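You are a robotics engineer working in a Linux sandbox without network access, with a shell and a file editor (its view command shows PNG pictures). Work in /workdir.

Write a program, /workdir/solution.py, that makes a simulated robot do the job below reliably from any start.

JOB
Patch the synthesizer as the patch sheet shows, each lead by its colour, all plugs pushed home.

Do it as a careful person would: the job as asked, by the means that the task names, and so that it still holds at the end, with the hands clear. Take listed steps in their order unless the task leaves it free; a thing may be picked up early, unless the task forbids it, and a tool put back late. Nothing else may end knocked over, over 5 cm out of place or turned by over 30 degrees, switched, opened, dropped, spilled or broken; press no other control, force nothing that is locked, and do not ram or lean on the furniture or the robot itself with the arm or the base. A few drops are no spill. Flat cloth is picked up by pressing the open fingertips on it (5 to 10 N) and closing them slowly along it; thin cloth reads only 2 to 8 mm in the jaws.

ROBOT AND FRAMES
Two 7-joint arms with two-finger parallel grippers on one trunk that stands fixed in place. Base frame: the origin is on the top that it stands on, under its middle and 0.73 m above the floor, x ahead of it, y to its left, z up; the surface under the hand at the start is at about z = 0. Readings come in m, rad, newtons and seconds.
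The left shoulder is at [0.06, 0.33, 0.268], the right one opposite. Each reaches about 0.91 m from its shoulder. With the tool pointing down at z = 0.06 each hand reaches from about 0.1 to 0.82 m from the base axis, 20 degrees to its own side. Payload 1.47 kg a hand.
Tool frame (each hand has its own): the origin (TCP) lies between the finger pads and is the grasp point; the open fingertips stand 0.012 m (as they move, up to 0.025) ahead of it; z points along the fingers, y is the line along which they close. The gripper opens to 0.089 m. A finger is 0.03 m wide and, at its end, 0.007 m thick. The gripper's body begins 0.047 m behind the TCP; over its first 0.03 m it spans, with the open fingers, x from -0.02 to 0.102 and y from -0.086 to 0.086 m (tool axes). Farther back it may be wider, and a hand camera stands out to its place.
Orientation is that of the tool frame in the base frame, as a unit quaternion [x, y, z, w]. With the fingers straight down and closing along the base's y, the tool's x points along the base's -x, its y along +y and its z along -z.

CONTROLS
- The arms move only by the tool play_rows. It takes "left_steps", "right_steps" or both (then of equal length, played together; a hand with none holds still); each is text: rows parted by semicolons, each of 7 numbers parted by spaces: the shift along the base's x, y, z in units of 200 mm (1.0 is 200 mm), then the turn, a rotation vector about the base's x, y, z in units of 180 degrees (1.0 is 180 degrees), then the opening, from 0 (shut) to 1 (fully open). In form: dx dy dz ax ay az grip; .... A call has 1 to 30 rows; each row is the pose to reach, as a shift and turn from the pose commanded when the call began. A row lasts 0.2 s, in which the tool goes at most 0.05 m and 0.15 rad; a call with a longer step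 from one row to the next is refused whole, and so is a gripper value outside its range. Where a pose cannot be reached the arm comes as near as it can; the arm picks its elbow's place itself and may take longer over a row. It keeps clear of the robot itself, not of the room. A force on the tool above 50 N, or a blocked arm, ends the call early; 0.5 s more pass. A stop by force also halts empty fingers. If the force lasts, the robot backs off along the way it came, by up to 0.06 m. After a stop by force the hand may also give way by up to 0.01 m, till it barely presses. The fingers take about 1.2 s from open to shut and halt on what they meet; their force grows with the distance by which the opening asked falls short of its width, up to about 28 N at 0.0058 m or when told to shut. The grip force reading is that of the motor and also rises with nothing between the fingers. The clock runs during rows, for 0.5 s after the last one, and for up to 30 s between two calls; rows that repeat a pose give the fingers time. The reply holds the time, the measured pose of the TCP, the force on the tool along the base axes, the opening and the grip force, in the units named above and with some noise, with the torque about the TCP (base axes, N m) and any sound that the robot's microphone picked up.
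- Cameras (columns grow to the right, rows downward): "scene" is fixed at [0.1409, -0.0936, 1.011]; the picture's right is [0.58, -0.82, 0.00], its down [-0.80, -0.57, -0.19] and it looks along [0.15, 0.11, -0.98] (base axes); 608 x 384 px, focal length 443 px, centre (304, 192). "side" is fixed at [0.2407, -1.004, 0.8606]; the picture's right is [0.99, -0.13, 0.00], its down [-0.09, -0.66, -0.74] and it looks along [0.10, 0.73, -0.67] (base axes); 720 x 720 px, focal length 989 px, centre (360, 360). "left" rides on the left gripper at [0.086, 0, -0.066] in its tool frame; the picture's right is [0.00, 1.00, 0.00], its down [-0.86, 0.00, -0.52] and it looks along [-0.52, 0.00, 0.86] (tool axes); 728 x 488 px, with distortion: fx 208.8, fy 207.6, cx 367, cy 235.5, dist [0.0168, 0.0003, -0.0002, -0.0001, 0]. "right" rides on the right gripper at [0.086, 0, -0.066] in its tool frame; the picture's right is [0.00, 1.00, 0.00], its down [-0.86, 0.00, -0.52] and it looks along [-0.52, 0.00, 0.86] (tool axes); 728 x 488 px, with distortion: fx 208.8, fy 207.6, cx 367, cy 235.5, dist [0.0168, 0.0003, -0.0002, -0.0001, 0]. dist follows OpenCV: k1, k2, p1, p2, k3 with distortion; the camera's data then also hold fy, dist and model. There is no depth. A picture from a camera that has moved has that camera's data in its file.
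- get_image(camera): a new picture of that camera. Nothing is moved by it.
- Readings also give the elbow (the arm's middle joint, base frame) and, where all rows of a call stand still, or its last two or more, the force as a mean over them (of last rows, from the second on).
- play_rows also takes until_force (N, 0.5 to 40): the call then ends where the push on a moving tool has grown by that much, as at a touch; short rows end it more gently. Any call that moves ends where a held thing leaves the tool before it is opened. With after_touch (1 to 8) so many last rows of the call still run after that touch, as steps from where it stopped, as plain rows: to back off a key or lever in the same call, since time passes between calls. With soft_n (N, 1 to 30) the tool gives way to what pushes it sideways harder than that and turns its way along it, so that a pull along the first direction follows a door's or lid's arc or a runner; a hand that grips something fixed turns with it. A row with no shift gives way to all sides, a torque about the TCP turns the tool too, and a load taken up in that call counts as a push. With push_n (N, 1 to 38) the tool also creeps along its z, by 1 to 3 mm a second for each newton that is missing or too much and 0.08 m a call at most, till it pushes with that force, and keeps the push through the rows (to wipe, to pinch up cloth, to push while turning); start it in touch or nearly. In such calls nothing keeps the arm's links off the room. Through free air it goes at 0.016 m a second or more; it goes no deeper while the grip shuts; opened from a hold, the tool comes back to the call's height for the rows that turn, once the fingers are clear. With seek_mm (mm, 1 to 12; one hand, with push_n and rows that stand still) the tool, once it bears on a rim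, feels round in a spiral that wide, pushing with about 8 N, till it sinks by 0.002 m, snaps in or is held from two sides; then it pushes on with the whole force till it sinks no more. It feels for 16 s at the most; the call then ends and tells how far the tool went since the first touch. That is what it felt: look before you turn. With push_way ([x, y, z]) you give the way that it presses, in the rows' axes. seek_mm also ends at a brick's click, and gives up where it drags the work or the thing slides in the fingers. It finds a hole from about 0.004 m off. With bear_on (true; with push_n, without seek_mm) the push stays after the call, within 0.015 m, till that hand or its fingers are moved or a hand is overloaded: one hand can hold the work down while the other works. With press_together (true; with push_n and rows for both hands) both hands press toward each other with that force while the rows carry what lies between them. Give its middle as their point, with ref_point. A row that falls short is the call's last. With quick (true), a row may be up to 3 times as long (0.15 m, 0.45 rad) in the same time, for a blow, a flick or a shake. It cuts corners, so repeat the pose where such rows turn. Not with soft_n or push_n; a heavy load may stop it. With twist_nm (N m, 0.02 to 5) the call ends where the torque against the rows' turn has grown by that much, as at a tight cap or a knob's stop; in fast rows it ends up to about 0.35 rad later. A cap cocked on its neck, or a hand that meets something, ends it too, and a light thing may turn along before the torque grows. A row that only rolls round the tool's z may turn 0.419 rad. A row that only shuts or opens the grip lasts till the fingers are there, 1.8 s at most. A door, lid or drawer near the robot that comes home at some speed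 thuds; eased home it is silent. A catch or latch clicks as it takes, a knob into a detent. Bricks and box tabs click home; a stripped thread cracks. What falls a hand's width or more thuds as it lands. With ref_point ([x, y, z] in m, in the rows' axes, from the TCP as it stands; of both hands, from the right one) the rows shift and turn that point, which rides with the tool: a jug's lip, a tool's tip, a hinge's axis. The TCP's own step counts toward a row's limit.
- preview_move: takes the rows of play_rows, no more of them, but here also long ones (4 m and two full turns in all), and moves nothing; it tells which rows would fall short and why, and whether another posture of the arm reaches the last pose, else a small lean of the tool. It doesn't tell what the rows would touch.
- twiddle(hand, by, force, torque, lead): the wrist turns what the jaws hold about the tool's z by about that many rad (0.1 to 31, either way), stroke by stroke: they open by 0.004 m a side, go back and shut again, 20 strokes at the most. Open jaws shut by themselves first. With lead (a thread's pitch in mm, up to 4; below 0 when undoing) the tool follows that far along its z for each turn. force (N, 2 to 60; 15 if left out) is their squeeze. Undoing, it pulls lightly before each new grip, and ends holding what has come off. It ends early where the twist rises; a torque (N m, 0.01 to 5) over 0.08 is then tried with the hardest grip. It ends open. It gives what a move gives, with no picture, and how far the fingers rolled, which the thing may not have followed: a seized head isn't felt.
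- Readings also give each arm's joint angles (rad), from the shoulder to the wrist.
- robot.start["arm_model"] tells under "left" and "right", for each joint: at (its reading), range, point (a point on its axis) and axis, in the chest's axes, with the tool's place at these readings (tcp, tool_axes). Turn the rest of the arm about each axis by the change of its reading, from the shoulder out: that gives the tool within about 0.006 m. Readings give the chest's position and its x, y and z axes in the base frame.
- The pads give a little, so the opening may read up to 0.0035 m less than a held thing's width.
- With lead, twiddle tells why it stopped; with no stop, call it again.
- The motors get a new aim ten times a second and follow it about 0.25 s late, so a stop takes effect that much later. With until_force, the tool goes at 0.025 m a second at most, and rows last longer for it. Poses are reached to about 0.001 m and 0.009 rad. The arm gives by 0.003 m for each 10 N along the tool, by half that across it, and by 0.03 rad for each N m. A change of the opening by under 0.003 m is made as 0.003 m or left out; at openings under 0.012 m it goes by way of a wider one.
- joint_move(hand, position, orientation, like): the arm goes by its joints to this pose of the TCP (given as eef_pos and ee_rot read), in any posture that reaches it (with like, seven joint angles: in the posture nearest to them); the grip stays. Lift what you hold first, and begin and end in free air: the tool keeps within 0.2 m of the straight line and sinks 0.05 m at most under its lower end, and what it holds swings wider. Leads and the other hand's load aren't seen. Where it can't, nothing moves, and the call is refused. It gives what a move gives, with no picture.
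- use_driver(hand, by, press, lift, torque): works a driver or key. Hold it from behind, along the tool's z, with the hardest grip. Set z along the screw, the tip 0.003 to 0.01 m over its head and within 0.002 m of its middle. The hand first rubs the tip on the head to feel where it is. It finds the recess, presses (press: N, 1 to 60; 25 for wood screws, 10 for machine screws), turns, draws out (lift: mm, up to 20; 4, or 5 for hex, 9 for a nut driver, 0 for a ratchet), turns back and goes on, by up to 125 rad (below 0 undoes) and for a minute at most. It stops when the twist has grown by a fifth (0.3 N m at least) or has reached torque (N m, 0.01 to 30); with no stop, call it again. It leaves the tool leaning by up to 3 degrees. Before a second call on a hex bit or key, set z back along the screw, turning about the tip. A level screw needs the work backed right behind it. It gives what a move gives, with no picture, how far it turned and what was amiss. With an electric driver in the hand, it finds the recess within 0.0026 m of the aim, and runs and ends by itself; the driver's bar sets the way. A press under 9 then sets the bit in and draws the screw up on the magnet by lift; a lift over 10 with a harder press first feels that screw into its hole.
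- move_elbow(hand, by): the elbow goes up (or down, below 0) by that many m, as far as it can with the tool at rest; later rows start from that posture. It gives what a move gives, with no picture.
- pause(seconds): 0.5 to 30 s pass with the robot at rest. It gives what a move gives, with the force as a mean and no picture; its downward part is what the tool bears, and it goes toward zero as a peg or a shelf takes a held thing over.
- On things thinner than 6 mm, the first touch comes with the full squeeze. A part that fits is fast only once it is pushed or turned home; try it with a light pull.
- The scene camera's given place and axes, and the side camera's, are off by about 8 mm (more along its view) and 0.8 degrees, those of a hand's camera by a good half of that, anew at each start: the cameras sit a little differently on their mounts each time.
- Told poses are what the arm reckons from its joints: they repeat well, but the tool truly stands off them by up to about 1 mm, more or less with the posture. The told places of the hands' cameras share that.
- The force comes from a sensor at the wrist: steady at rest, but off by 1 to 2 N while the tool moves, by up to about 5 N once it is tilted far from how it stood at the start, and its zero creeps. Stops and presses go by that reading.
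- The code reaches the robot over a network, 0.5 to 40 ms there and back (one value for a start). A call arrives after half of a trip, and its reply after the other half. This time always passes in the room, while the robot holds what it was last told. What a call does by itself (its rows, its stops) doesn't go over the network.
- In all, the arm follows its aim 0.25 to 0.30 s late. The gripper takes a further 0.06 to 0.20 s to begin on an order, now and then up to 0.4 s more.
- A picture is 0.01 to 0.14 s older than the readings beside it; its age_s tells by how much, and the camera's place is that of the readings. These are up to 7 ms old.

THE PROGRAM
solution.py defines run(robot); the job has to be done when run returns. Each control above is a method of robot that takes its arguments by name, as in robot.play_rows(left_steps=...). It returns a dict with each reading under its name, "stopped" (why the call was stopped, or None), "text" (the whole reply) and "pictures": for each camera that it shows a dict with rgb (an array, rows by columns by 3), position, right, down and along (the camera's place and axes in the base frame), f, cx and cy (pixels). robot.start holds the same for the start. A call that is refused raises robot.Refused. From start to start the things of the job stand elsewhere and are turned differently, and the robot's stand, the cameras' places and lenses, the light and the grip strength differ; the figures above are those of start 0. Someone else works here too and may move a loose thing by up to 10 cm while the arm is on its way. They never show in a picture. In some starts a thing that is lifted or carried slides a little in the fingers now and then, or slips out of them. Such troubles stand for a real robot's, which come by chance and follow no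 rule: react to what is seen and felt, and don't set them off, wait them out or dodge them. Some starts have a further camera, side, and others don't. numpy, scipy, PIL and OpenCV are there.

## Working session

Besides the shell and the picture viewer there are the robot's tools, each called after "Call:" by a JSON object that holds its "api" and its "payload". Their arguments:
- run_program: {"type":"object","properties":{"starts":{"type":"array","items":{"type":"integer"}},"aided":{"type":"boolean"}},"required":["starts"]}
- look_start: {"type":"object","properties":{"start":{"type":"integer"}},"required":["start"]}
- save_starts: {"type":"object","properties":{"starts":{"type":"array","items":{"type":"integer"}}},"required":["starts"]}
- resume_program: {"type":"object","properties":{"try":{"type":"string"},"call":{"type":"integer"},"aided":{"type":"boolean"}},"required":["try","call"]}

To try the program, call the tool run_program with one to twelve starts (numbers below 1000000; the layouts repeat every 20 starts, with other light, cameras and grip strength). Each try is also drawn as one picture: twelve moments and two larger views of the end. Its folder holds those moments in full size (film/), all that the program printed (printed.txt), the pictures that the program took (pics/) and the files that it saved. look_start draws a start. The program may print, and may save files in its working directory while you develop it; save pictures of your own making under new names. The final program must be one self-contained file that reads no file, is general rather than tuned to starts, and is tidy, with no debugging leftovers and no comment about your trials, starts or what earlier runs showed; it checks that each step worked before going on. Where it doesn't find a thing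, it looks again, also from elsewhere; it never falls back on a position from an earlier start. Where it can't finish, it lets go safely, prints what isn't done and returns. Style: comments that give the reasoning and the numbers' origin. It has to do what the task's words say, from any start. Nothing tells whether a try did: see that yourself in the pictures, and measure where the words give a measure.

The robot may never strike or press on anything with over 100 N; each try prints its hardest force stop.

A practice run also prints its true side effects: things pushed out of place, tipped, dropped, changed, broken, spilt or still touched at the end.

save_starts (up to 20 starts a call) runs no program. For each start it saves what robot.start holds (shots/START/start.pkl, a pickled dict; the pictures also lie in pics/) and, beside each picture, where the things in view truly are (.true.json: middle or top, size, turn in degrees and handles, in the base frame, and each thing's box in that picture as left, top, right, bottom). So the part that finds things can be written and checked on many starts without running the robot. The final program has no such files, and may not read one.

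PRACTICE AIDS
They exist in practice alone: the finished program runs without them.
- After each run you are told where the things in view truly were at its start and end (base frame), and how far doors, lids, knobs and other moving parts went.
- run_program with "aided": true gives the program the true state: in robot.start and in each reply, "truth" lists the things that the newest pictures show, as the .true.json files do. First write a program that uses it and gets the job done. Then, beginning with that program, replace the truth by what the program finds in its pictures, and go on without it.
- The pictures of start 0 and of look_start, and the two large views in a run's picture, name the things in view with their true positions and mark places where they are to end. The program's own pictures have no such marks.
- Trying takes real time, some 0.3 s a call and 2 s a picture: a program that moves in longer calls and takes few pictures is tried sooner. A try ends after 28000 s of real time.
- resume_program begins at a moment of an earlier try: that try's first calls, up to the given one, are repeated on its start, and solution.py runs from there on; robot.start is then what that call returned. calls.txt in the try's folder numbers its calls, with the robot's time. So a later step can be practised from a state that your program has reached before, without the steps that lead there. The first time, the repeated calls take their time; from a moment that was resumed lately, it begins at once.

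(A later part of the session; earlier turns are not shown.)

```bash
cd /workdir && sed -n 178,372p src/c_move.py
```

```text
        points, ways = np.empty((2, len(turns), 7, 3))
        for i in range(7):
            points[:, i], ways[:, i] = axes @ self.points[i] + shift, axes @ self.ways[i]
            axes = axes @ turns[:, i]
            shift = points[:, i] - axes @ self.points[i]
        return Pose(axes @ self.tool.at + shift, axes @ self.tool.axes), points, ways

    def slack(self, joints):
        return np.minimum(joints - self.low, self.high - joints)

    def tool_at(self, joints):
        return Pose(*(part[0] for part in self.forward(joints)[0]))

    def jacobian(self, tools, points, ways, free=SIX):
        # Turns are weighted by 0.3 m, about the distance from the wrist to the fingertips.
        columns = np.concatenate([np.cross(ways, tools.at[:, None] - points), 0.3 * ways], axis=2)
        return columns[:, free].transpose(0, 2, 1)

    def solve(self, goals, joints, free=SIX):
        """The postures that reach the goals, from these seeds; NaN where none is found."""
        joints = np.array(joints, float)
        for _ in range(20):
            tools, points, ways = self.forward(joints)
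            x, z = tools.axes[..., 0], tools.axes[..., 2]
            roll = np.arctan2(np.sum(z * np.cross(x, goals.axes[..., 0]), axis=1),
                              np.sum(x * goals.axes[..., 0], axis=1))
            spin = np.cross(z, goals.axes[..., 2]) + z * roll[:, None]
            error = np.concatenate([goals.at - tools.at, 0.3 * spin], axis=1)
            there = np.abs(error).max(axis=1) < 1e-4
            if there.all():
                break
            jacobian = self.jacobian(tools, points, ways, free)
            across = jacobian.transpose(0, 2, 1)
            damped = across @ jacobian + 2e-5 * np.eye(len(free))
            step = np.linalg.solve(damped, across @ error[..., None])[..., 0]
            joints[:, free] += step / np.maximum(1, np.abs(step[:, :-1]).max(axis=1) / 0.4)[:, None]
        joints[~there] = np.nan
        return joints

    def bent(self, joints, bends):
        """Seeds for a posture's tool pose at other bends."""
        seeds = np.tile(joints, (len(bends), 1))
        seeds[:, 0] += seeds[:, 2] - bends
        seeds[:, 2] = bends
        return seeds

    def postures(self, goals):
        """For each goal, the elbow-up posture at each bend."""
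        goals = Pose(*(np.repeat(part, len(self.BENDS), axis=0) for part in goals))
        wrist = goals.at - 0.247 * goals.axes[..., 2] - self.points[0]
        seeds = np.tile([0, 0.1, 0, 2.2, 0, 1.0, 0], (len(wrist), 1))
        seeds[:, 2] = np.resize(self.BENDS, len(wrist))
        seeds[:, 0] = np.arctan2(wrist[:, 1], wrist[:, 0]) * self.sense - seeds[:, 2]
        joints = self.solve(goals, seeds)
        joints[:, [4, 6]] = (joints[:, [4, 6]] + np.pi) % (2 * np.pi) - np.pi
        return joints.reshape(-1, len(self.BENDS), 7)

    def wrist_lead(self, tools, points, ways):
        """How far the wrist is out in the direction that the shoulder faces. Under 0.1 m, near the
        shoulder's singular posture, joint_move may take quite another posture than the one asked."""
        return np.sum((points[:, 4] - points[:, 1]) * np.cross(ways[:, 1], Z), axis=1)

    def balls(self, tools, points, ways):
        elbow, wrist, forearm = points[:, 3], points[:, 4], self.sense * ways[:, 4]
        hinge, wrist_hinge = ways[:, 3], ways[:, 5]
        root = wrist - 0.26 * forearm
        arm = [(points[:, 1] + elbow) / 2, elbow - 0.015 * hinge, elbow + 0.06 * hinge,
               root + 0.06 * hinge, root, root + 0.07 * forearm, root + 0.13 * forearm,
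               wrist - 0.065 * forearm + 0.04 * wrist_hinge,
               wrist + 0.04 * wrist_hinge, wrist - 0.01 * wrist_hinge]
        hand = carry_points(tools, np.array([(0, 0, -0.24), (0, 0, -0.16), (0, 0, -0.07),
                                             (0, 0, -0.005), (0.09, 0, -0.09)]))
        return np.concatenate([np.stack(arm, axis=1), hand], axis=1)

    def rims(self, tools, points, ways):
        circle = np.array([turn(Y, angle) @ X for angle in range(0, 360, 45)])
        forearm, rims = self.sense * ways[:, 4], []
        for joint, middle, radius in self.RIMS:
            axes = np.stack([forearm, ways[:, joint], np.cross(forearm, ways[:, joint])], axis=-1)
            rims.append(carry_points(Pose(points[:, 4], axes), middle + (radius - self.ROUNDING) * circle))
        return np.concatenate(rims, axis=1)

    def base(self, tools, points, ways):
        """Balls round the shoulder, its side plate and its pedestal."""
        shoulder, hinge = points[:, 1], ways[:, 1]
        return np.stack([shoulder + 0.01 * hinge, shoulder - 0.065 * hinge,
                         shoulder - 0.065 * hinge + 0.11 * self.sense * ways[:, 2],
                         shoulder - 0.11 * Z, shoulder - 0.2 * Z], axis=1)


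class Hand:
    """Plans and makes one arm's moves. Long moves go by the joints, in short hops that have been
    checked, since the robot's own choice of elbow takes no heed of the room."""

    PARKED = np.array([0, -0.45, 0, 1.95, 0, 0.7, -2.3])  # at its own side, over the other's way

    def __init__(self, job, name):
        self.job, self.name, self.scene = job, name, job.scene
        self.arm, self.camera = Arm(job.reading, name), Camera()
        self.side = self.arm.side
        self.asked = self.width  # the opening last asked for
        self.held = None         # the plug in the fingers, in the tool frame
        self.span = 0.0          # the opening that was read on that plug
        self.parked, self.other = self.PARKED, None

    def read(self, what):
        return np.array(self.job.reading[f"{self.name}_{what}"])

    @property
    def pose(self):
        return Pose(self.read("eef_pos"), Rotation.from_quat(self.read("ee_rot")).as_matrix())

    @property
    def joints(self):
        return self.read("joint angles")

    @property
    def width(self):
        return float(self.read("gripper_width"))

    @property
    def opening(self):
        return round(self.width, 3)

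    @property
    def outline(self):
        """Points over the gripper and the plug that it holds, in the tool frame."""
        held = [] if self.held is None else [plug_points(self.held)]
        return np.concatenate([gripper_points(self.opening), *held])

    def wall_room(self, state):
        return np.hstack([self.scene.side_room(self.arm.balls(*state)) - Arm.RADII,
                          self.scene.side_room(self.arm.rims(*state)) - Arm.ROUNDING])

    def margins(self, joints, other=None):
        """For each posture, what is left of each thing that the arm needs, as a share of plenty.

        other: the other arm's posture for each, if it will not stand as it does now.
        """
        state = self.arm.forward(joints)
        beside = self.other.arm.forward(self.other.joints if other is None else other)
        balls, radii = self.arm.balls(*state), Arm.RADII
        apart = gaps(balls, self.other.arm.balls(*beside)) - radii[:, None] - radii
        apart[:, Arm.PALM:, Arm.PALM:] = np.inf  # the grippers' outlines are checked instead
        own, others = (gaps(balls[:, Arm.WRIST:], base).min(axis=2) - radii[Arm.WRIST:] - Arm.BASE_RADIUS
                       for base in (self.arm.base(*state), self.other.arm.base(*beside)))
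        work = (self.scene.room(balls) - radii)[:, :Arm.FLANGE]
        mast = np.linalg.norm(balls[..., :2], axis=-1) - radii
        agility = np.linalg.svd(self.arm.jacobian(*state), compute_uv=False)
        ahead = self.arm.wrist_lead(*state)[:, None]
        needs = ((self.wall_room(state), 0.012, 0.04), (work, 0.01, 0.05), (mast, 0.05, 0.09),
                 (own, 0.008, 0.04), (others, 0.028, 0.06), (apart.min(axis=2), 0.015, 0.055),
                 (self.arm.slack(joints), 0.03, 0.2), (agility, 0.015, 0.06), (ahead, 0.1, 0.16))
        return np.column_stack([(value.min(axis=1) - least) / (plenty - least)
                                for value, least, plenty in needs])

    def costs(self, joints, other=None, start=None):
        """How awkward each posture is; infinite where it is not allowed.

        From a start that is itself too tight, the arm may pass through others that are as tight.
        """
        shape, joints = joints.shape[:-1], joints.reshape(-1, 7)
        valid = np.isfinite(joints).all(axis=1)
        joints = np.where(valid[:, None], joints, self.PARKED)
        margins = self.margins(joints, other)
        least = 0 if start is None else np.minimum(self.margins(start[None], other) - 0.25, 0)
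        costs = 2 * np.sum(shortfall(margins, 1) ** 2, axis=1) + 0.3 * np.abs(joints[:, 2])
        return np.where(valid & (margins > least).all(axis=1), costs, np.inf).reshape(shape)

    def best_postures(self, goals, other=None):
        joints = self.arm.postures(goals)
        costs = self.costs(joints, other if other is None or len(other) == 1
                           else np.repeat(other, len(Arm.BENDS), axis=0))
        return joints[np.arange(len(joints)), costs.argmin(axis=1)], costs.min(axis=1)

    def route(self, poses, start, other=None):
        """The easiest unbroken run of postures from start through the poses, and its cost."""
        seeds, layers = self.arm.bent(start, Arm.BENDS), []
        for pose in poses:
            layers.append(self.arm.solve(pose, seeds))
            seeds = np.where(np.isfinite(layers[-1]), layers[-1], seeds)
        costs = self.costs(np.array(layers), other, start)
        costs[:-1] /= len(poses)  # the last posture counts as much as all on the way
        before, totals, choices = start[None], np.zeros(1), []
        for layer, cost in zip(layers, costs):
            jump = np.nan_to_num(np.abs(layer[:, None] - before).max(axis=2), nan=9)
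            options = totals + np.where(jump < 0.7, 0.5 * jump ** 2, np.inf)
            choices.append(options.argmin(axis=1))
            before, totals = layer, options.min(axis=1) + cost
        lane, path = totals.argmin(), []
        for layer, choice in zip(layers[::-1], choices[::-1]):
            path.append(layer[lane])
            lane = choice[lane]
        return np.array(path[::-1]), totals.min()
```

```bash
cd /workdir && sed -n 1,480p src/d_job.py
```

```text
# -------------------------------------------------------------------------------- planning

# How to take a plug: the kind of grip, the tool's pose and opening, the arm's posture, the plug in
# the tool, and how far the pads reach down past its axis.
Grip = namedtuple("Grip", "hand tool joints kind opening plug held depth cost")

# Where the tail of a held plug's mate is, and how far from it the held one's may go.
Leash = namedtuple("Leash", "at length")

# A kind of grip: its leans over the cord, its stations along the plug, the hand's turns, the
# openings to come down with, and the least and greatest opening once the fingers are closed.
Kind = namedtuple("Kind", "leans stations flips openings widths")
THICK, THIN = (0.012, 0.018), (0.002, 0.018)  # the barrel is 15 mm thick, the pin 6 and the cord 4
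STEEP = Kind((-25, -12, 0, 12, 25), [-0.004], (0, 180), (0.030, 0.023, 0.020), THICK)
# Leaning far, the fingers' corner takes the rear of the barrel and the plug can go straight in.
LEANING = STEEP._replace(leans=(40, 45, 50, 55, 60), stations=[-0.010], flips=[0])
# A plug that is hemmed in is first drawn out: by its pin, by the cord at its tail, or by the two
# ends of its barrel, with the hand's flat side to what is in the way.
BY_PIN = STEEP._replace(stations=[0.036], openings=(0.023, 0.014), widths=THIN)
BY_TAIL = BY_PIN._replace(stations=[-0.036])
BY_ENDS = Kind((-16, -8, 0, 8, 16), np.linspace(-0.015, 0.015, 9), (0, 180), [0.054], (0.03, 0.042))

HOVER = 0.015  # the plug's tip over the panel when a carry ends


def in_tool(tool, plug):
    """A plug as the closing fingers set it: in the plane midway between them."""
    return Plug(to_frame(tool, plug.centre) * (1, 0, 1), unit(plug.axis @ tool.axes * (1, 0, 1)))


def in_world(tool, held):
    return Plug(to_world(tool, held.centre), tool.axes @ held.axis)


def compose(frame, pose):
    return Pose(to_world(frame, pose.at), frame.axes @ pose.axes)


def backed(tool, by):
    return Pose(tool.at - by * tool.axes[:, 2], tool.axes)


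def frame_of(plug):
    """A frame on a plug with x along it and y level."""
    level = np.cross(Z, plug.axis)
    y = unit(level) if np.linalg.norm(level) > 0.05 else Y
    x = unit(plug.axis - y * (plug.axis @ y))
    return Pose(plug.centre, np.column_stack([x, y, np.cross(x, y)]))


def find_grips(hand, plug, kind):
    """The grips of a kind that have room and that the arm can take."""
    scene, target, skews = hand.scene, plug, (0, -8, 8)
    height = plug.centre[2] - scene.ground(plug.centre[None])[0] - BARREL_RADIUS
    rolls = (0, -4, 4) if height < 0.0035 else (0, -10, 10, -25, 25, -45, 45)
    if kind is BY_ENDS:
        if height > 0.008:
            return []
        # The fingers press the plug level, and are placed as if it lay crosswise.
        target = Plug(plug.centre - height * Z, frame_of(plug).axes[:, 1])
        rolls, skews = [0], (0, -8, 8, -16, 16)
    elif abs(plug.axis[2]) > 0.7:
        rolls = range(-180, 180, 20)
    frame, tools, costs, grips = frame_of(target), [], [], []
    for lean, station, flip, roll, skew in itertools.product(*kind[:3], rolls, skews):
        # A skewed hand swivels the plug into line as it closes.
        axes = frame.axes @ turn(Z, skew) @ turn(X, roll) @ turn(Y, 180 - lean) @ turn(Z, 180)
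        # The plug's axis crosses the pads at this point, 12 mm above their lowest corner.
        x, slope = -0.0105 * np.clip(lean / 35, -1, 1), np.radians(abs(lean))
        cross = np.array([x, 0, 0.025 - (0.012 - (0.0155 - abs(x)) * np.sin(slope)) / np.cos(slope)])
        if kind is BY_ENDS:
            cross = 0.025 * Z  # the fingertips come to rest on the sleeve and the pin
        tools.append(Pose(target.centre + station * target.axis - axes @ cross, axes @ turn(Z, flip)))
        costs.append(0.04 * abs(skew) + 0.01 * abs(roll) + 40 * abs(station) * (kind is BY_ENDS)
                     + 0.02 * abs(lean - (54 if kind is LEANING else 0)))
    tools = stack(tools)
    for narrowness, opening in enumerate(kind.openings):
        tips = carry_points(tools, gripper_points(opening)[:16])
        lift = np.maximum((scene.ground(tips, 0.004) + 0.001 - tips[..., 2]).max(axis=1), 0)
        depths = 0.012 - lift * frame.axes[2, 2]
        poses = Pose(tools.at + lift[:, None] * Z, tools.axes)
        fit = np.flatnonzero((depths > (0.0015 if kind.widths is THIN else 0.0042)) & (lift < 0.012))
        room = scene.hand_room(Pose(poses.at[fit], poses.axes[fit]), opening, plug)
        fit, room = fit[room > 0.003], room[room > 0.003]
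        if not len(fit):
            continue
        joints, awkward = hand.best_postures(Pose(poses.at[fit], poses.axes[fit]), hand.other.parked[None])
        blind = behind_case(scene.synth, plug.centre + 0.008 * Z,
                            poses.at[fit] + poses.axes[fit] @ CAMERA.at)
        totals = (np.array(costs)[fit] + awkward + blind + 3 * shortfall(room, 0.009)
                  + 4 * shortfall(depths[fit], 0.007) + 0.5 * narrowness ** 2)
        for tips in scene.failed_grips:
            off = np.linalg.norm(poses.at[fit] + 0.025 * poses.axes[fit, :, 2] - tips, axis=1)
            totals += 2 * (off < 0.015) + 1.5 * (off < 0.06)
        for i, posture, total in zip(fit, joints, totals):
            if np.isfinite(total):
                tool = Pose(poses.at[i], poses.axes[i])
                grips.append(Grip(hand, tool, posture, kind, opening, plug, in_tool(tool, target),
                                  depths[i], total))
    return grips


def plan_approach(hand, tool, joints):
    """The postures that go over the cords and straight down toward a pose, or None.

    They end 3 cm above it at least, and with the hand still higher than a seated plug.
    """
    near = raised(tool, max(OVER_PLUGS - to_world(tool, hand.outline)[:, 2].min(), 0.03))
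    first = blend(tool, near)
    ascent, cost = hand.route(first + blend(near, raised(near, hand.headroom(near))), joints)
    way = hand.way_to(ascent[-1], 30) if np.isfinite(cost) else None
    return None if way is None else np.concatenate([way, ascent[len(first) - 1:-1][::-1]])


def upright(held, place, yaw):
    """The tool pose that stands a held plug upright with its tip at a place."""
    tilt = np.degrees(np.arctan2(held.axis[0], held.axis[2]))
    axes = turn(Z, yaw) @ DOWN @ turn(Y, -tilt)
    return Pose(place - axes @ (held.centre + TIP * held.axis), axes)


def pushing_pose(place, yaw):
    """The tool pose with the fingertips on the shoulder of a plug that is home at a place."""
    return Pose(place + (COLLAR - SHOULDER + 0.025) * Z, turn(Z, yaw) @ DOWN)


def low_way(scene, start, goal, held, but=None):
    """Poses that take a held plug from one tool pose to another, and the cost of their detour.

    The way is kept as low as there is room for, if need be by a bow toward the robot, as a high
    way would hoist the lead's other plug.
    """
    lifts, ways = np.arange(0, 0.24, 0.015), []
    straight = blend(start, goal, held.centre)
    heights = np.array([to_world(pose, held.centre)[2] for pose in straight])
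    stems = np.concatenate([scene.plug_obstacles(but), scene.cord_stems()])
    for bow in (0, 0.03, 0.06):
        poses = [Pose(pose.at - bow * np.sin(np.pi * (i + 1) / len(straight)) * X, pose.axes)
                 for i, pose in enumerate(straight)]
        tools = stack([raised(pose, lift) for pose in poses for lift in lifts])
        plug = carry_points(tools, plug_points(held))
        apart = np.linalg.norm(plug[:, ::3, None] - stems, axis=-1).min(axis=(1, 2), initial=np.inf)
        bent = gripper_distances(tools, 0.015, scene.cord_stems()).min(axis=1, initial=np.inf)
        room = np.min([scene.hand_room(tools, 0.015, but), scene.room(plug).min(axis=1) - 0.005,
                       apart - 0.01, bent + 0.005], axis=0).reshape(len(poses), -1)
        # Near its end the way needs no more room than the end itself has.
        needed = np.minimum(0.018, room[-1, 0] - 0.002 + 0.004 * np.arange(len(poses))[::-1])
        tight = room < needed[:, None]
        least = np.where(tight.any(axis=1), len(lifts) - tight[:, ::-1].argmax(axis=1), 0) * 0.015
        wanted = heights + np.maximum(least, np.append(least[1:], 0))
        # Go up once and down once.
        wanted = np.minimum(np.maximum.accumulate(wanted), np.maximum.accumulate(wanted[::-1])[::-1])
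        marks = [start, raised(start, max(wanted[0] - heights[0], 0.025)),
                 *(raised(pose, max(lift, 0.025 - 0.008 * i))
                   if i < 4 else raised(pose, lift)
                   for i, (pose, lift) in enumerate(zip(poses, wanted - heights))), goal]
        ways.append((through(marks), 20 * (wanted.max() - heights[-1]) + 8 * bow))
    return min(ways, key=lambda way: way[1])


def high_way(scene, start, goal, held, leash):
    """The like, but straight up, over the loops as far as the lead's length allows, and down."""
    tail, marks = held.centre + TAIL * held.axis, []
    outline = np.concatenate([gripper_points(0.015), plug_points(held)])
    for pose in (start, *blend(start, goal, tail)):
        away, lowest = to_world(pose, tail) - leash.at, to_world(pose, outline)[:, 2].min()
        spare = np.sqrt(max(leash.length ** 2 - away[0] ** 2 - away[1] ** 2, 0)) - away[2]
        marks.append(raised(pose, np.clip(spare, OVER_CORDS - lowest, scene.ceiling - lowest)))
    return through([start, *marks, goal]), 0


def plan_carry(hand, start, joints, held, jack, leash=None, but=None):
    """The best way from a tool pose to the hover over a jack: its cost, its poses and the hand's
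    yaw at its end. It is the high way if a leash is given, and else the low one."""
    scene, place, yaws = hand.scene, hand.scene.jack(jack), np.arange(-180, 180, 10)
    tools = stack([upright(held, place + (COLLAR - TIP) * Z, yaw) for yaw in yaws])
    room = scene.hand_room(tools, 0.027, but)
    bent = shortfall(gripper_distances(tools, 0.027, scene.cord_stems()), 0.02).sum(axis=1)
    over_panel = scene.ground(carry_points(tools, CAMERA.at[None]))[:, 0] > BOARD_Z
    postures, costs = hand.best_postures(tools, hand.other.parked[None])
    costs += (3 * shortfall(room, 0.01) + 0.1 * bent + 0.5 * over_panel
              + 0.3 * np.nan_to_num(np.abs(postures[:, 6] - joints[6])))
    costs[room < 0.003] = np.inf
    plans = [(np.inf, None, None)]
    for i in np.argsort(costs)[:14]:
        if costs[i] < plans[-1][0] and len(plans) < 3:
            goal = upright(held, place + HOVER * Z, yaws[i])
            poses, cost = (high_way(scene, start, goal, held, leash) if leash else
                           low_way(scene, start, goal, held, but))
            leaving = [] if leash else blend(goal, raised(goal, hand.headroom(goal)))
            cost += costs[i] + hand.route(poses + leaving, joints)[1]
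            if cost < plans[-1][0]:
                plans.append((cost, poses, yaws[i]))
    return plans[-1]


def along_plug(held):
    """In the holder's frame, its pose with the fingers along the barrel, 13 mm short of the collar."""
    axes = np.column_stack([np.cross(Y, held.axis), Y, held.axis])
    return Pose(held.centre + (0.0055 - 0.025) * held.axis, axes)


def vice_poses(held):
    """In the holder's frame, the other hand's poses on the pin, 8 mm clear of the collar.

    It closes at right angles to the holder, so its pads set the plug in just that plane in which
    it can slide between the holder's.
    """
    return [Pose(held.centre + 0.042 * held.axis - 0.014 * z,
                 np.column_stack([held.axis, np.cross(z, held.axis), z])) for z in (Y, -Y)]


def plan_meetings(holder, leash):
    """The holder's pose, the other hand's posture some way short of a vice pose, and which that is.

    The plug and the other hand form a V over the cords. The best meeting comes first.
    """
    scene, held, along = holder.scene, holder.held, along_plug(holder.held)
    tools, vices, choices, costs = [], [], [], []
    for choice, vice in enumerate(vice_poses(held)):
        down, across = unit(held.axis + vice.axes[:, 2]), unit(held.axis - vice.axes[:, 2])
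        own = np.column_stack([across, np.cross(down, across), down])
        points = np.concatenate([holder.outline, to_world(vice, gripper_points(0.04))]) - held.centre
        for bearing, tilt, lean in itertools.product(range(50, 131, 20), (-15, 0, 15), range(-40, 41, 20)):
            axes = turn(Z, holder.side * bearing) @ turn(Y, tilt) @ turn(X, lean) @ DOWN @ own.T
            if axes[2, 2] > -0.25:
                continue
            for x, y in itertools.product((0.29, 0.36), (-0.08, 0, 0.08)):
                place = np.array([x, scene.synth.at[1] + y, 0])
                tail = place + TAIL * axes @ held.axis - leash.at
                spare = np.sqrt(max(leash.length ** 2 - tail[0] ** 2 - tail[1] ** 2, 0)) - tail[2]
                drop = -(points @ axes[2]).min()
                place[2] = np.clip(spare, OVER_CORDS + drop, scene.ceiling + drop)
                sunk = scene.ceiling + drop - place[2]
                tools.append(Pose(place - axes @ held.centre, axes))
                vices.append(backed(compose(tools[-1], vice), max(0.08, 0.02 + 1.7 * sunk)))
                choices.append(choice)
                costs.append(4 * np.linalg.norm(place - leash.at) + 40 * sunk)
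    before, awkward = holder.best_postures(stack(tools))
    costs = costs + awkward + 0.3 * np.nan_to_num(np.abs(before - holder.joints).max(axis=1))
    fit = np.argsort(costs)[:min(200, np.isfinite(costs).sum())]
    if not len(fit):
        return []
    after, later = holder.best_postures(stack([compose(tools[i], along) for i in fit]))
    helping, also = holder.other.best_postures(stack([vices[i] for i in fit]), before[fit])
    totals = costs[fit] + later + also + np.nan_to_num(np.abs(after - before[fit]).max(axis=1)) ** 2 / 4
    return [(tools[fit[k]], helping[k], choices[fit[k]])
            for k in np.argsort(totals)[:30] if np.isfinite(totals[k])]


# --------------------------------------------------------------------------------- the job

class Job:
    def __init__(self, robot):
        self.robot, self.reading, self.scene = robot, robot.start, Scene()
        self.left, self.right = self.hands = Hand(self, "left"), Hand(self, "right")
        self.left.other, self.right.other = self.right, self.left
        self.patch = {}
        self.leash = LEASH      # shortened whenever the lead in hand tugs
        self.stalled = set()    # the jacks whose plugs stopped short of home when last pushed
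        self.proud = []         # those, and the jacks whose plugs were seen not to be home
        self.felt_home = set()  # the jacks whose plugs a second push has found or brought home
        self.doubtful = False   # whether a plug that was put in may have come out again
        self.last_seen = {}     # colour: where to look first for its loose plugs

    def call(self, control, **arguments):
        try:
            self.reading = getattr(self.robot, control)(**arguments)
        except self.robot.Refused as refusal:
            raise Refusal(f"the robot refused a move: {refusal}") from None
        if heard(self.reading, "pop"):  # the sound of a plug being pulled from its seat
            self.doubtful = True
            self.felt_home.clear()
        if "leant on" in self.reading["text"]:
            print("An arm has touched something.")

    def hand_for(self, point):
        return self.left if point[1] > 0 else self.right

    def free_jacks(self):
        return [jack for jack in JACKS if jack not in self.scene.seated]

    def pose_hand(self, hand, at, axes):
        joints, cost = hand.best_postures(stack([Pose(np.asarray(at), axes)]))
        if not np.isfinite(cost[0]):
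            raise Trouble(f"the {hand.name} hand cannot get there")
        hand.travel(joints[0])

    # ---- finding things

    def find_synth(self):
        """Find the panel, from where the hands are or else from other places."""
        views = [hand.look() for hand in self.hands]
        for hand in self.hands:
            hand.grip(0.03)
        spots = iter(itertools.product((0.36, 0.28, 0.46), (0.12, -0.12, 0.25, -0.25)))
        while True:
            score, synth = max((find_panel(view, list(JACKS)) for view in views), key=lambda e: e[0])
            if score > 0.66:
                break
            spot = next(spots, None)
            if spot is None:
                raise Trouble("the synthesizer is nowhere to be seen")
            hand = self.hand_for(spot)
            self.pose_hand(hand, (*spot, 0.27), turn(Z, 20 * hand.side) @ DOWN)
            views = [hand.look()]
        self.scene.synth = synth
        self.place_wall()

    def place_wall(self):
        self.scene.doorpost = self.scene.synth.at + DOORPOST
        for hand in self.hands:
            hand.choose_parking()

    def calibrate(self):
        """Fit both cameras' mounts, from views of the panel with the hand turned and tilted, and
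        with the panel to either side, which tells a turned camera from a turned panel."""
        sightings = []
        middle = to_world(self.scene.synth, (-0.035, 0, PANEL_Z))
        for hand in self.hands:
            hand.other.park()
            for yaw, pitch, roll, aside in ((0, 0, 0, -0.6), (0, 0, 0, 0), (0, 0, 0, 0.6),
                                            (-20, 10, -20, 0), (20, -30, 0, 0), (60, -10, 0, 0)):
                axes = turn(Z, hand.side * yaw) @ turn(Y, pitch) @ turn(X, hand.side * roll) @ DOWN
                eye = middle - 0.217 * axes @ CAMERA.axes @ (hand.side * aside, -0.35, 1)
                try:
                    self.pose_hand(hand, eye - axes @ CAMERA.at, axes)
                except Trouble:
                    continue
                view = hand.look()
                self.follow_synth(view, 0.012)
                sightings.append((view, find_rings(view, self.scene.synth, JACKS, 0.014)))
        self.scene.synth, misfit = fit_panel(sightings, self.scene.synth,
                                             [hand.camera for hand in self.hands])
        for hand in self.hands:
            views = [view for view, rings in sightings if view.camera is hand.camera and len(rings) > 7]
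            if len(views) < 3 or misfit > 0.6:
                raise Trouble("the cameras could not be calibrated")
            balance_white(views[0], self.scene.synth)
        self.place_wall()

    def follow_synth(self, view, reach=0.006):
        """Check the synthesizer's place in a view, and follow it if it has been moved.

        Gives True if it is found, False if it is missed, and None if the view cannot tell.
        """
        scene, synth, free = self.scene, self.scene.synth, self.free_jacks()
        slants = {jack: angle_between(view.at - scene.jack(jack), Z) for jack in free}
        jacks = [jack for jack in free if view.shows(scene.jack(jack)) and slants[jack] < 60]
        rings = find_rings(view, synth, jacks, reach)
        if len(rings) > max(len(jacks) / 3, 1):
            # From a low angle, a small error in height would pass for a shift.
            rings = {jack: pixel for jack, pixel in rings.items() if slants[jack] < 50}
        elif sum(not view.lead_hides(scene.jack(jack), RING[1]) for jack in jacks) < 3:
            return None
        else:
            # The jacks repeat every 5 cm, so only a view of nearly all tells a new place.
            synth = find_panel(view, free)[1]
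            seen, rings = len(rings), find_rings(view, synth, free, 0.008)
            if len(rings) < max(len(free) - 2, seen + 2, 3):
                return None if seen else False
        if len(rings) > 2:
            synth, spots = fit_panel([(view, rings)], synth)[0], [JACKS[jack] for jack in rings]
            # One view alone may put it 3 mm off.
            if np.linalg.norm(to_world(synth, spots) - to_world(scene.synth, spots), axis=1).mean() > 0.0035:
                scene.synth = synth
        return True

    def refind_synth(self):
        """Look down on the panel from several places, until its jacks are made out. If cords hide
        most of them, it is enough that the views do not speak against its place."""
        misses = 0
        for bearing, height in ((180, 80), (-120, 65), (120, 65), (180, 55), (-60, 70), (60, 70)):
            way = turn(Z, bearing) @ turn(Y, -height) @ X
            hand = self.left if 0 < bearing < 180 else self.right
            hand.other.park()
            found = self.follow_synth(hand.look_at(self.scene.synth.at + PANEL_Z * Z, 0.36,
                                                   lambda ways: angle_between(ways, way) / 10))
            if found:
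                return
            misses += found is False
        if misses > 2:
            raise Trouble("the synthesizer's jacks cannot be made out")

    def find_patch(self):
        """Read the sheet, from in front of it and, if that fails, from other places."""
        for x, y, z, pitch in ((0.13, 0, 0.38, -28), (0.08, 0.1, 0.38, -33), (0.08, -0.1, 0.38, -33),
                               (0.15, 0, 0.42, -20), (0.02, 0, 0.36, -38)):
            at = to_world(self.scene.synth, (x, y, z))
            hand = self.left if y > 0 else self.right
            try:
                hand.other.park()
                self.pose_hand(hand, at, self.scene.synth.axes @ turn(Y, pitch) @ DOWN)
                self.scene.sheet, self.patch = read_sheet(hand.look(), self.scene.synth)
                return
            except Trouble as trouble:
                print(f"Reading the sheet: {trouble}.")
        raise Trouble("the patch sheet could not be read")

    def may_be_loose(self, points):
        """Where a loose plug can be: not in the case, the sheet or a jack."""
        scene = self.scene
        low = points[:, 2:] < 0.02  # a plug on the board may be seen some 4 mm too low
        free = (scene.room(points + 0.003 * low * Z) > 0.003) & (points[:, 2] < 0.15)
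        # The sheet's coloured marks would pass for plugs, were places close before it allowed.
        free &= ((scene.room(points + 0.02 * X) > 0) | (points[:, 0] < scene.synth.at[0] + 0.1)
                 | (points[:, 2] < 0.025))
        for jack in scene.seated:
            free &= segment_distance(points, scene.jack(jack), scene.jack(jack) + 0.04 * Z) > 0.013
        return free

    def look_round(self, hand, target, count=2):
        """Views of a place from well apart, from the open side of it."""
        outward = unit((target - self.scene.synth.at) * (1, 1, 0) + 0.4 * Z)
        views = []
        for _ in range(count):
            def dislike(ways):
                return angle_between(ways, outward) / 40 + sum(
                    4 * shortfall(angle_between(ways, view.at - target), 40) for view in views)
            views.append(hand.look_at(target, 0.27, dislike))
        return views

    def loose_plugs(self, views, colour):
        """The loose plugs of a lead that these views show."""
        scene, count = self.scene, len(self.missing(colour))
        spots = thick_spots(views, colour, self.may_be_loose)
        plugs = find_plugs(views, colour, scene.synth, spots, self.may_be_loose)[:count]
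        for spot in spots[:3]:
            height = scene.ground(spot[None])[0] + BARREL_RADIUS
            if len(plugs) < count == 2 and spot[2] < height + 0.025:
                pair = find_pair(views, colour, scene.synth, np.append(spot[:2], height))
                if pair and self.may_be_loose(np.array([plug.centre for plug in pair])).all():
                    plugs = pair
        return [self.settled(plug) for plug in plugs]

    def survey(self):
        """Note where each lead's plugs lie."""
        for hand in self.hands:
            views = self.look_round(hand, to_world(self.scene.synth, (-0.09, hand.side * 0.26, 0.016)))
            for colour in self.patch:
                plugs = self.loose_plugs(views, colour)
                if len(plugs) > len(self.scene.loose.get(colour, ())):
                    self.scene.loose[colour], self.last_seen[colour] = plugs, plugs[0].centre
            hand.park()

    def find_loose(self, colour):
        """Look for a lead's loose plugs where they last were, then all round the synthesizer."""
        scene = self.scene
        spots = [to_world(scene.synth, spot) for spot in
                 ((-0.05, 0.25, 0.016), (-0.05, -0.25, 0.016), (-0.16, 0, 0.016), (0, 0, 0.075),
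                  (0.14, 0.15, 0.016), (0.14, -0.15, 0.016))]
        if colour in self.last_seen:
            first = self.last_seen[colour]
            spots = [first] + sorted(spots, key=lambda spot: np.linalg.norm(spot - first))
        for spot in spots:
            hand = self.hand_for(spot)
            try:
                hand.other.park()
                views = self.look_round(hand, spot, 3)
            except Trouble as trouble:
                print(f"Looking for the {colour} lead: {trouble}.")
                continue
            for other in self.patch:
                near = [plug for plug in scene.loose.get(other, ())
                        if np.linalg.norm(plug.centre - spot) < 0.2]
                if self.missing(other) and (near or other == colour):
                    plugs = scene.loose[other] = self.loose_plugs(views, other)
                    if plugs:
                        self.last_seen[other] = plugs[0].centre
            if scene.loose.get(colour):
                return scene.loose[colour]
        raise Trouble(f"no loose {colour} plug is to be seen")

    def settled(self, plug):
        """A plug that is seen lying flat, within the error of seeing, is taken to do so; and
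        none lies lower than that."""
        height = self.scene.ground(plug.centre[None])[0] + BARREL_RADIUS
        if plug.centre[2] < height + 0.003 and abs(plug.axis[2]) < 0.07:
            return Plug(np.append(plug.centre[:2], height), unit(plug.axis * (1, 1, 0)))
        return Plug(np.maximum(plug.centre, (-np.inf, -np.inf, height)), plug.axis)
```

```bash
cd /workdir && sed -n 480,949p src/d_job.py
```

```text
        return Plug(np.maximum(plug.centre, (-np.inf, -np.inf, height)), plug.axis)

    # ---- handling a plug

    def grips_on(self, plugs, kind):
        """Both hands' grips on these plugs, best first; a hand rather keeps to its own side."""
        grips = [grip._replace(cost=grip.cost + 1.5 * (hand is not self.hand_for(plug.centre)))
                 for hand in self.hands for plug in plugs for grip in find_grips(hand, plug, kind)]
        return sorted(grips, key=lambda grip: grip.cost)

    def choose_grip(self, plugs):
        """The best grip on one of these plugs, and the way to it."""
        grips = []
        for kind, extra, enough in ((LEANING, 0, 0), (STEEP, 0, 5), (BY_PIN, 4, 5), (BY_ENDS, 4, 6),
                                    (BY_TAIL, 5, np.inf)):
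            grips += [grip._replace(cost=grip.cost + extra) for grip in self.grips_on(plugs, kind)]
            grips.sort(key=lambda grip: grip.cost)
            tried = []
            while grips and grips[0].cost < enough and len(tried) < 60:
                grip = grips.pop(0)
                # Where one grip has no way to it, those with much the same posture have none.
                if not any(np.abs(grip.joints - joints).max() < 0.15 for joints in tried):
                    path = plan_approach(*grip[:3])
                    if path is not None:
                        return grip, path
                    tried.append(grip.joints)
        raise Trouble("a plug lies where no grip has room")

    def choose_direct(self, plugs, jacks):
        """The best grip, way to it and jack for taking a plug straight to a jack, or None."""
        scene, kinds, options = self.scene, {}, []
        for grip in self.grips_on(plugs, LEANING):
            # Of the many like grips, try a few that differ in the wrist's turn or in their lean.
            found = kinds.setdefault((grip.hand, id(grip.plug)), set())
            kind = (grip.joints[6] > 0, round(grip.held.axis[0], 1))
            path = None if kind in found or len(found) == 3 else plan_approach(*grip[:3])
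            if path is None:
                continue
            found.add(kind)
            outlying = np.linalg.norm(grip.plug.centre - scene.synth.at)
            for jack in jacks:
                # The lead's other plug should be left in the open, not dragged to the case.
                drag = max(np.linalg.norm(other.centre - scene.jack(jack)) * (other is not grip.plug)
                           for other in plugs)
                options.append((grip.cost + 30 * max(drag - 0.3, 0) + 60 * outlying, grip, path, jack))
        least, best = np.inf, None
        for cost, grip, path, jack in sorted(options, key=lambda option: option[0]):
            if cost + 2 < least:  # hardly any carry costs less than 2
                cost += plan_carry(*grip[:3], grip.held, jack, but=grip.plug)[0]
                if cost < least:
                    least, best = cost, (grip, path, jack)
        return best

    def take(self, grip, path, colour):
        """Come down over a plug, make sure of it from close by, and close on it."""
        hand, scene, plug, tool = grip.hand, self.scene, grip.plug, grip.tool
        if abs(hand.width - grip.opening) > 0.002:
            hand.grip(grip.opening)
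        scene.failed_grips.append(to_world(tool, 0.025 * Z))  # struck off once it has served
        hand.follow(path, 0.005)
        if not hand.creep(blend(hand.pose, raised(tool, 0.03)), touch=4, step=0.004):
            raise Trouble("something is in the hand's way")
        mates = [other for other in scene.loose[colour] if other is not plug]
        seen, matches = fit_plug([hand.look()], colour, scene.synth, plug, *mates)
        if matches[0, 0] > 0.35 and (matches[0, 1] < 0.42 or angle_between(seen.axis, plug.axis) > 15
                                     or np.linalg.norm(seen.centre - plug.centre) > 0.007):
            scene.failed_grips.pop()
            raise Trouble(f"the {colour} plug is not where it was")
        # Feel for the ground, which the fingertips are to clear by a millimetre.
        if hand.slide(raised(tool, 0.02), step=0.002, touch=3) or hand.feel_down(0.0235):
            hand.slide(raised(hand.pose, 0.0008))
        if hand.pose.at[2] - tool.at[2] > max(grip.depth - 0.0015, 0.0015):
            raise Trouble("something lies under the fingers")
        free = hand.read("wrist_force")
        hand.close_on(in_world(tool, grip.held), grip.kind.widths)
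        # Closing may press the fingertips on the ground or wedge the plug against something. The
        # hand gives way to that now, or its easing off would later pass for a tug.
        for _ in range(2):
            push = np.maximum(hand.read("wrist_force") - free, (-np.inf, -np.inf, 0))
            if np.linalg.norm(push) > 1.8:
                hand.slide(Pose(hand.pose.at + 0.003 * unit(push), hand.pose.axes), step=0.001, touch=6)
        scene.loose[colour] = mates

    def draw_out(self, hand, colour, plug):
        """Lay a plug that has just been gripped down near by, where it has room all round."""
        scene, start, leash = self.scene, hand.pose, self.leash_of(colour)
        if scene.ground(plug.centre[None])[0] > BOARD_Z:
            self.let_go(hand, colour)
            return

        def room(shifts):
            points = (plug_points(plug) + shifts[:, None]) * (1, 1, 0)
            return box_distance(to_frame(scene.synth, points), CASE).min(axis=1)

        shifts = np.array([length * turn(Z, bearing) @ X for length in (0.05, 0.08, 0.11)
                           for bearing in range(0, 360, 15)])
        points = (plug_points(plug) + shifts[:, None]) * (1, 1, 0)
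        apart = np.linalg.norm(points[:, :, None] - scene.plug_obstacles() * (1, 1, 0), axis=-1)
        stretch = np.linalg.norm(plug.centre + shifts - leash.at, axis=1) - (leash.length - 0.03)
        # It is to end clear of the case and of other plugs, and not to scrape along the case.
        costs = (3 * shortfall(room(shifts), 0.06) + 6 * shortfall(room(0.02 * unit(shifts)), 0.018)
                 + 3 * shortfall(apart.min(axis=(1, 2), initial=1), 0.04)
                 + 5 * np.linalg.norm(shifts, axis=1) + 30 * np.maximum(stretch, 0)
                 + (np.ptp(scene.ground(points), axis=1) > 0))
        least, best = np.inf, None
        for i in np.argsort(costs):
            end = Pose(start.at + shifts[i] + 0.022 * Z, start.axes)
            poses = through([start, raised(start, 0.022), end])
            if costs[i] < least and scene.hand_room(stack(poses), hand.opening).min() > 0.002:
                ascent = blend(end, raised(end, hand.headroom(end)))
                cost = costs[i] + hand.route(poses + ascent, hand.joints)[1] / 2
                if cost < least:
                    least, best = cost, poses
        if best:
            self.carry(hand, best, back=1)
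        shift = (hand.pose.at - start.at) * (1, 1, 0)
        self.last_seen[colour] = plug.centre + shift
        hand.feel_down(0.035)
        hand.grip(hand.width + 0.014)
        hand.rise()
        if np.linalg.norm(shift) < 0.02:
            raise Trouble(f"the {colour} plug could not be drawn out")

    def leash_of(self, colour):
        """The leash on a held plug, from its mate in a jack or lying loose."""
        scene = self.scene
        ends = [scene.jack(jack) + (COLLAR - TAIL) * Z for jack, own in scene.seated.items() if own == colour]
        ends += [plug.centre for plug in scene.loose[colour]]
        return Leash(ends[0] if ends else self.last_seen[colour], self.leash)

    def carry(self, hand, poses, back=3):
        """Take the held plug through the poses, and tell whether it got there without a tug."""
        if hand.creep(poses, back=back):
            return True
        print("A cord has tugged at the hand.")
        self.leash -= 0.035
        if self.leash < LEASH - 0.15:
            raise Trouble("the cord is caught")
        return False

    def carry_to_any(self, hand, colour, goals):
        """Take the held plug the high way to the first goal that can be reached; gives its index."""
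        for i, goal in enumerate(goals):
            poses = high_way(self.scene, hand.pose, goal, hand.held, self.leash_of(colour))[0]
            if np.isfinite(hand.route(poses, hand.joints)[1]):
                return i if self.carry(hand, poses) else None
        raise Trouble(f"the {hand.name} arm finds no way for the plug")

    def regrip(self, hand, colour):
        """While the other hand holds the pin like a vice, swing the fingers in line with the plug."""
        vice = hand.other
        vice.grip(0.04)
        for skip in range(0, 24, 4):
            meetings = plan_meetings(hand, self.leash_of(colour))[skip:]
            i = self.carry_to_any(hand, colour, [meeting[0] for meeting in meetings])
            if i is None:
                continue
            _, waiting, choice = meetings[i]
            on_pin = compose(hand.pose, vice_poses(hand.held)[choice])
            closing, cost = vice.route(blend(vice.arm.tool_at(waiting), on_pin), waiting)
            swing = blend(hand.pose, compose(hand.pose, along_plug(hand.held)), hand.held.centre)
            if np.isfinite(cost) and np.isfinite(hand.route(swing, hand.joints, closing[-1:])[1]):
                path = vice.way_to(waiting, 60)
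                if path is not None:
                    break
        else:
            raise Trouble("the hands find no place to meet")
        vice.follow(path)
        vice.glide(backed(on_pin, 0.03))
        if vice.slide(on_pin, step=0.005, touch=6):
            raise Trouble("something is in the other hand's way")
        vice.close_on(in_world(hand.pose, hand.held), THIN)
        plug = in_world(vice.pose, vice.held)
        along, pivot = compose(hand.pose, along_plug(in_tool(hand.pose, plug))), hand.held.centre
        hand.grip(0.026)
        hand.glide(along, pivot)
        hand.slide(along)
        hand.close_on(plug, THICK)
        vice.grip(0.03)
        vice.glide(backed(vice.pose, 0.07))
        vice.park()

    def bring(self, hand, colour, jack, low):
        """Carry the held plug to the hover over a jack; gives the hand's yaw there."""
        scene = self.scene
        for _ in range(6):
            leash, synth = None if low else self.leash_of(colour), scene.synth
            _, poses, yaw = plan_carry(hand, hand.pose, hand.joints, hand.held, jack, leash)
            if poses is None and not low:
                break
            # A loop that has caught on the low way comes off if all of that way is retraced.
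            if poses is not None and self.carry(hand, poses, len(poses) if low else 3):
                if self.follow_synth(hand.look()) is False:
                    raise Trouble("the synthesizer is not where it was")
                if np.linalg.norm(scene.jack(jack) - to_world(synth, JACKS[jack])) < 0.008:
                    return yaw
            low = False
        raise Trouble("the arm cannot carry the plug to its jack")

    def find_hole(self, hand, jack, yaw):
        """Feel for a jack with the plug's tip, and tell whether it went in.

        The plug may have tilted between the pads, which the hand's camera cannot see, so the tip
        is tried mostly along that line. It only taps, as rubbing would tilt the plug further.
        """
        place, axes = self.scene.jack(jack), turn(Z, yaw)
        taps = itertools.product(np.linspace(-0.012, 0.012, 11), (0, 0.002, -0.002), [0.004])
        for tap in sorted(taps, key=lambda tap: np.hypot(tap[0], 2.5 * tap[1]))[:21]:
            hand.slide(upright(hand.held, place + axes @ tap, yaw), step=0.004, touch=4)
            # With 8 N, the jack's chamfer draws in a tip that is up to 1.5 mm off.
            hand.feel_down(0.0135, step=0.0006, touch=8)
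            depth = place[2] + TIP - in_world(hand.pose, hand.held).centre[2]
            if depth > 0.0055:  # beside a jack's ring, the tip sinks by 3 mm
                if abs(tap[0]) > 0.003:
                    # With its tip held, the plug turns upright as the hand goes back over it.
                    hand.slide(Pose(hand.pose.at - tap[0] * axes[:, 0], hand.pose.axes),
                               step=0.001, touch=5)
                return True
            hand.slide(raised(hand.pose, 0.004 + max(depth, 0)))
        return False

    def insert(self, hand, colour, jack, low):
        """Put the held plug into a jack. If the tip misses it, the plug is set anew in the grip."""
        yaw = self.bring(hand, colour, jack, low)
        if not self.find_hole(hand, jack, yaw):
            print(f"The {colour} plug did not find its jack.")
            self.regrip(hand, colour)
            yaw = self.bring(hand, colour, jack, low=False)
            if not self.find_hole(hand, jack, yaw):
                raise Trouble(f"the {colour} plug does not find its jack")
        # A light push takes the pin 19 mm down to the jack's spring, and a firm one past it.
        for force in (9, 22):
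            snapped = hand.press(force, 5, seek_mm=2.5)
            hand.check(touch=True)
            if snapped:
                break
            off = in_world(hand.pose, hand.held).centre - self.scene.jack(jack)
            # The plug may sit up to 8 mm lower in the fingers than it is reckoned to.
            if off[2] > TIP - 0.009 or np.linalg.norm(off[:2]) > 0.005:
                hand.hop(raised(hand.pose, 0.005), hand.joints)
                raise Trouble(f"the {colour} plug does not go in")
        self.scene.seated[jack] = colour
        hand.grip(0.026)
        if not snapped:
            self.push_home(hand, jack, yaw)
        self.leave(hand, colour)

    def push_home(self, hand, jack, yaw):
        """Push a standing plug by its shoulder, with the fingers half closed on either side.
        Tells whether it was heard to snap or felt to be home."""
        home = pushing_pose(self.scene.jack(jack), yaw)
        for force in (30, 38):
            hand.glide(raised(home, 0.022), 0.025 * Z)
            hand.slide(raised(home, 0.022))
            hand.grip(0.0105)
            snapped = hand.press(force, 20, soft_n=3)
            proud = hand.pose.at[2] - home.at[2]
            hand.grip(0.026)
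            if snapped or abs(proud) < 0.003:
                self.stalled.discard(jack)
                return True
        self.stalled.add(jack)
        self.doubtful = True
        return False

    def leave(self, hand, colour):
        """Take the fingers off a seated plug and up, without pulling at a cord.

        A cord that runs round a finger catches on the pad's upper edge, so the hand first steps
        away from the side on which the cord passes.
        """
        hand.hop(raised(hand.pose, 0.008), hand.joints)
        hand.grip(0.036)
        view, start = hand.look(), hand.pose
        fingers = [(0.0155, side * (0.023 + 0.2 * max(-0.01 - z, 0)), z)
                   for side in (-1, 1) for z in np.arange(-0.06, 0.012, 0.001)]
        in_front = view.lookup(view.mask(colour), to_world(start, fingers)).max() > 0.5
        away = unit(start.axes[:, 0] * (1, 1, 0)) * (-1 if in_front else 1)
        hand.slide(Pose(start.at + 0.035 * away + 0.012 * Z, start.axes), touch=3)
        hand.rise()

    def lay_down(self, hand, colour):
        """Put the held plug on the board beside the case, as near level as the grip allows."""
        scene, held = self.scene, hand.held
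        tilt = np.degrees(np.arctan2(held.axis[0], held.axis[2]))
        lean = np.clip(np.copysign(90, tilt) - tilt, -50, 50)
        other_end = self.leash_of(colour).at
        tools, costs = [], []
        for x, y, yaw in itertools.product((-0.1, -0.04), (-0.28, -0.23, 0.23, 0.28), range(0, 360, 30)):
            spot, axes = to_world(scene.synth, (x, y, BOARD_Z)), turn(Z, yaw) @ DOWN @ turn(Y, lean)
            low = ((hand.outline - held.centre) @ axes[2]).min()
            tools.append(Pose(spot + (0.02 - low) * Z - axes @ held.centre, axes))
            away = spot - other_end
            costs.append(40 * max(np.linalg.norm(away) - 0.28, 0)
                         + angle_between(axes @ held.axis, away) / 60)
        costs += hand.best_postures(stack(tools))[1]
        costs += 10 * shortfall(scene.hand_room(stack(tools), 0.03), 0.025)
        goals = [tools[i] for i in np.argsort(costs)[:min(12, np.isfinite(costs).sum())]]
        while self.carry_to_any(hand, colour, goals) is None:
            goals = goals[1:]

    def let_go(self, hand, colour):
        """After trouble: set down what is in the fingers, and take the hand up."""
        if hand.held is not None and hand.width > 0.003:
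            hand.span = hand.width
            try:
                self.leash = LEASH - 0.05
                self.lay_down(hand, colour)
            except Trouble as trouble:
                print(f"Laying the {colour} plug down: {trouble}.")
            hand.span = 0
            with contextlib.suppress(Trouble):  # whatever stops it, the plug is as low as it goes
                hand.feel_down(hand.pose.at[2])
        if hand.held is not None:
            self.last_seen[colour] = in_world(hand.pose, hand.held).centre * (1, 1, 0) + 0.016 * Z
        if hand.asked < 0.02:
            hand.grip(hand.width + 0.016)
        hand.rise()

    def plug_in(self, colour):
        """Put one of a lead's loose plugs into one of its empty jacks."""
        jacks = [jack for jack in self.patch[colour] if jack not in self.scene.seated]
        self.leash = LEASH
        self.refind_synth()
        plugs = self.find_loose(colour)
        for plug, jack in itertools.product(plugs, jacks):
            miss = segment_distance(self.scene.jack(jack), *plug_points(plug, COLLAR, TIP)[[0, -1]])
            if miss < 0.006 and angle_between(plug.axis, -Z) < 18:
                # It stands in its jack already; the inspection will tell whether it is home.
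                self.scene.seated[jack], self.doubtful = colour, True
                self.scene.loose[colour] = [other for other in plugs if other is not plug]
                return
        for hand in self.hands:
            hand.park()
        direct = self.choose_direct(plugs, jacks) if len(jacks) == 2 else None
        grip, path = direct[:2] if direct else self.choose_grip(plugs)
        self.take(grip, path, colour)
        if direct:
            self.insert(grip.hand, colour, direct[2], low=True)
        elif grip.kind.widths is not THICK:
            self.draw_out(grip.hand, colour, grip.plug)
        else:
            self.regrip(grip.hand, colour)
            jack = min(jacks, key=lambda jack: np.linalg.norm(self.scene.jack(jack) - grip.plug.centre))
            self.insert(grip.hand, colour, jack, low=False)
        self.scene.failed_grips.pop()

    def inspect(self):
        """Look at the plugs that were put in. Those that are gone are struck off; those that
        stand proud are given as a list of their jacks."""
        scene, views = self.scene, []
        self.refind_synth()
        middle = to_world(scene.synth, (-0.035, 0, HOME_Z))
        for hand in self.hands:
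            hand.other.park()
            for bearing in (160, 110):
                way = turn(Z, hand.side * bearing) @ turn(Y, -40) @ X
                views.append(hand.look_at(middle + 0.04 * hand.side * Y, 0.3,
                                          lambda ways: angle_between(ways, way) / 20))
        self.doubtful, self.proud = False, []
        for jack, colour in list(scene.seated.items()):
            home = scene.jack(jack) + COLLAR * Z
            # Before it snaps home, a plug stands 10 to 12 mm higher.
            if max(presence(views, colour, scene.synth, Plug(home + height * Z, -Z))
                   for height in (0, 0.012)) < 0.3:
                print(f"The {colour} plug is no longer in its jack.")
                del scene.seated[jack]
                self.stalled.discard(jack)
                self.last_seen[colour] = home
            elif jack in self.stalled:  # a cord under its collar keeps it only 5 mm too high
                self.proud.append(jack)
            elif jack not in self.felt_home:
                plug = fit_plug(views, colour, scene.synth, Plug(home, -Z))[0]
                # Its dark lower end makes it look 2 mm too high, its cord behind it up to 5 more.
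                if plug.centre[2] - home[2] > 0.008:
                    self.proud.append(jack)

    def finish_push(self, jack):
        """Come down over a plug that stands proud, and push it home."""
        scene, colour = self.scene, self.scene.seated[jack]
        yaws = np.arange(-180, 180, 15)
        tools = stack([pushing_pose(scene.jack(jack), yaw) for yaw in yaws])
        hand = self.hand_for(scene.jack(jack))
        hand.other.park()
        hand.park()
        joints, costs = hand.best_postures(tools)
        costs += 5 * shortfall(scene.hand_room(tools, 0.036), 0.01)
        for i in np.argsort(costs)[:min(6, np.isfinite(costs).sum())]:
            path = plan_approach(hand, Pose(tools.at[i], tools.axes[i]), joints[i])
            if path is not None:
                hand.grip(0.036)
                hand.follow(path)
                if self.push_home(hand, jack, yaws[i]):
                    self.felt_home.add(jack)
                self.leave(hand, colour)
                return
        raise Trouble("the hand has no room over its jack")

    def missing(self, colour):
        return [jack for jack in self.patch[colour] if jack not in self.scene.seated]

    def attempt(self, step, *arguments, colour=None):
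        """Do a step. After trouble, leave the hands empty and raised, and tell what it was."""
        try:
            step(*arguments)
            return None
        except Trouble as trouble:
            print(f"Trouble: {trouble}.")
            for hand in sorted(self.hands, key=lambda hand: hand.held is not None):
                try:
                    self.let_go(hand, colour)
                except Trouble as further:
                    print(f"Letting go: {further}.")
            return str(trouble)

    def persist(self, step):
        """Try a step up to three times, and tell whether it worked."""
        return any(self.attempt(step) is None for _ in range(3))

    def remoteness(self, colour):
        """How long a low way a lead's first plug needs; the back row counts as 0.1 m farther."""
        plug = self.last_seen.get(colour, self.scene.synth.at)
        return min(np.linalg.norm(self.scene.jack(jack) - plug) + 0.1 * (jack[0] == "OUT")
                   for jack in self.patch[colour])

    def patch_lead(self, colour):
        """Work at a lead until both plugs are in, or until one trouble has come four times."""
        troubles = []
        while self.missing(colour) and len(troubles) < 10:
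            trouble = self.attempt(self.plug_in, colour, colour=colour)
            troubles.append(trouble)
            if self.doubtful:
                self.persist(self.inspect)
            if trouble and troubles.count(trouble) == 4:
                return

    def patch_all(self):
        # The leads with the longest way go first, while no cords cross it.
        colours = sorted(self.patch, key=self.remoteness, reverse=True)
        for _ in range(4):
            for colour in colours:
                self.patch_lead(colour)
            for jack in self.proud:
                self.attempt(self.finish_push, jack)
            self.doubtful = not self.persist(self.inspect)
            if not self.left_undone():
                return

    def left_undone(self):
        if not self.patch:
            return ["no lead is patched"]
        name = "{} jack {}".format
        return ([f"no {colour} plug is in the {name(row, column + 1)}"
                 for colour in self.patch for row, column in self.missing(colour)]
                + [f"the plug in the {name(row, column + 1)} is not home" for row, column in self.proud]
                + ["the plugs could not be checked"] * self.doubtful)

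    def do(self):
        if all(self.persist(step) for step in (self.find_synth, self.calibrate, self.find_patch)):
            self.attempt(self.survey)  # each plug is looked for again before it is taken
            self.patch_all()
        for hand in self.hands:
            self.attempt(hand.park)


def run(robot):
    job = Job(robot)
    job.do()
    undone = job.left_undone()
    print("Not done: " + "; ".join(undone) + "." if undone else "All four leads are patched.")
```

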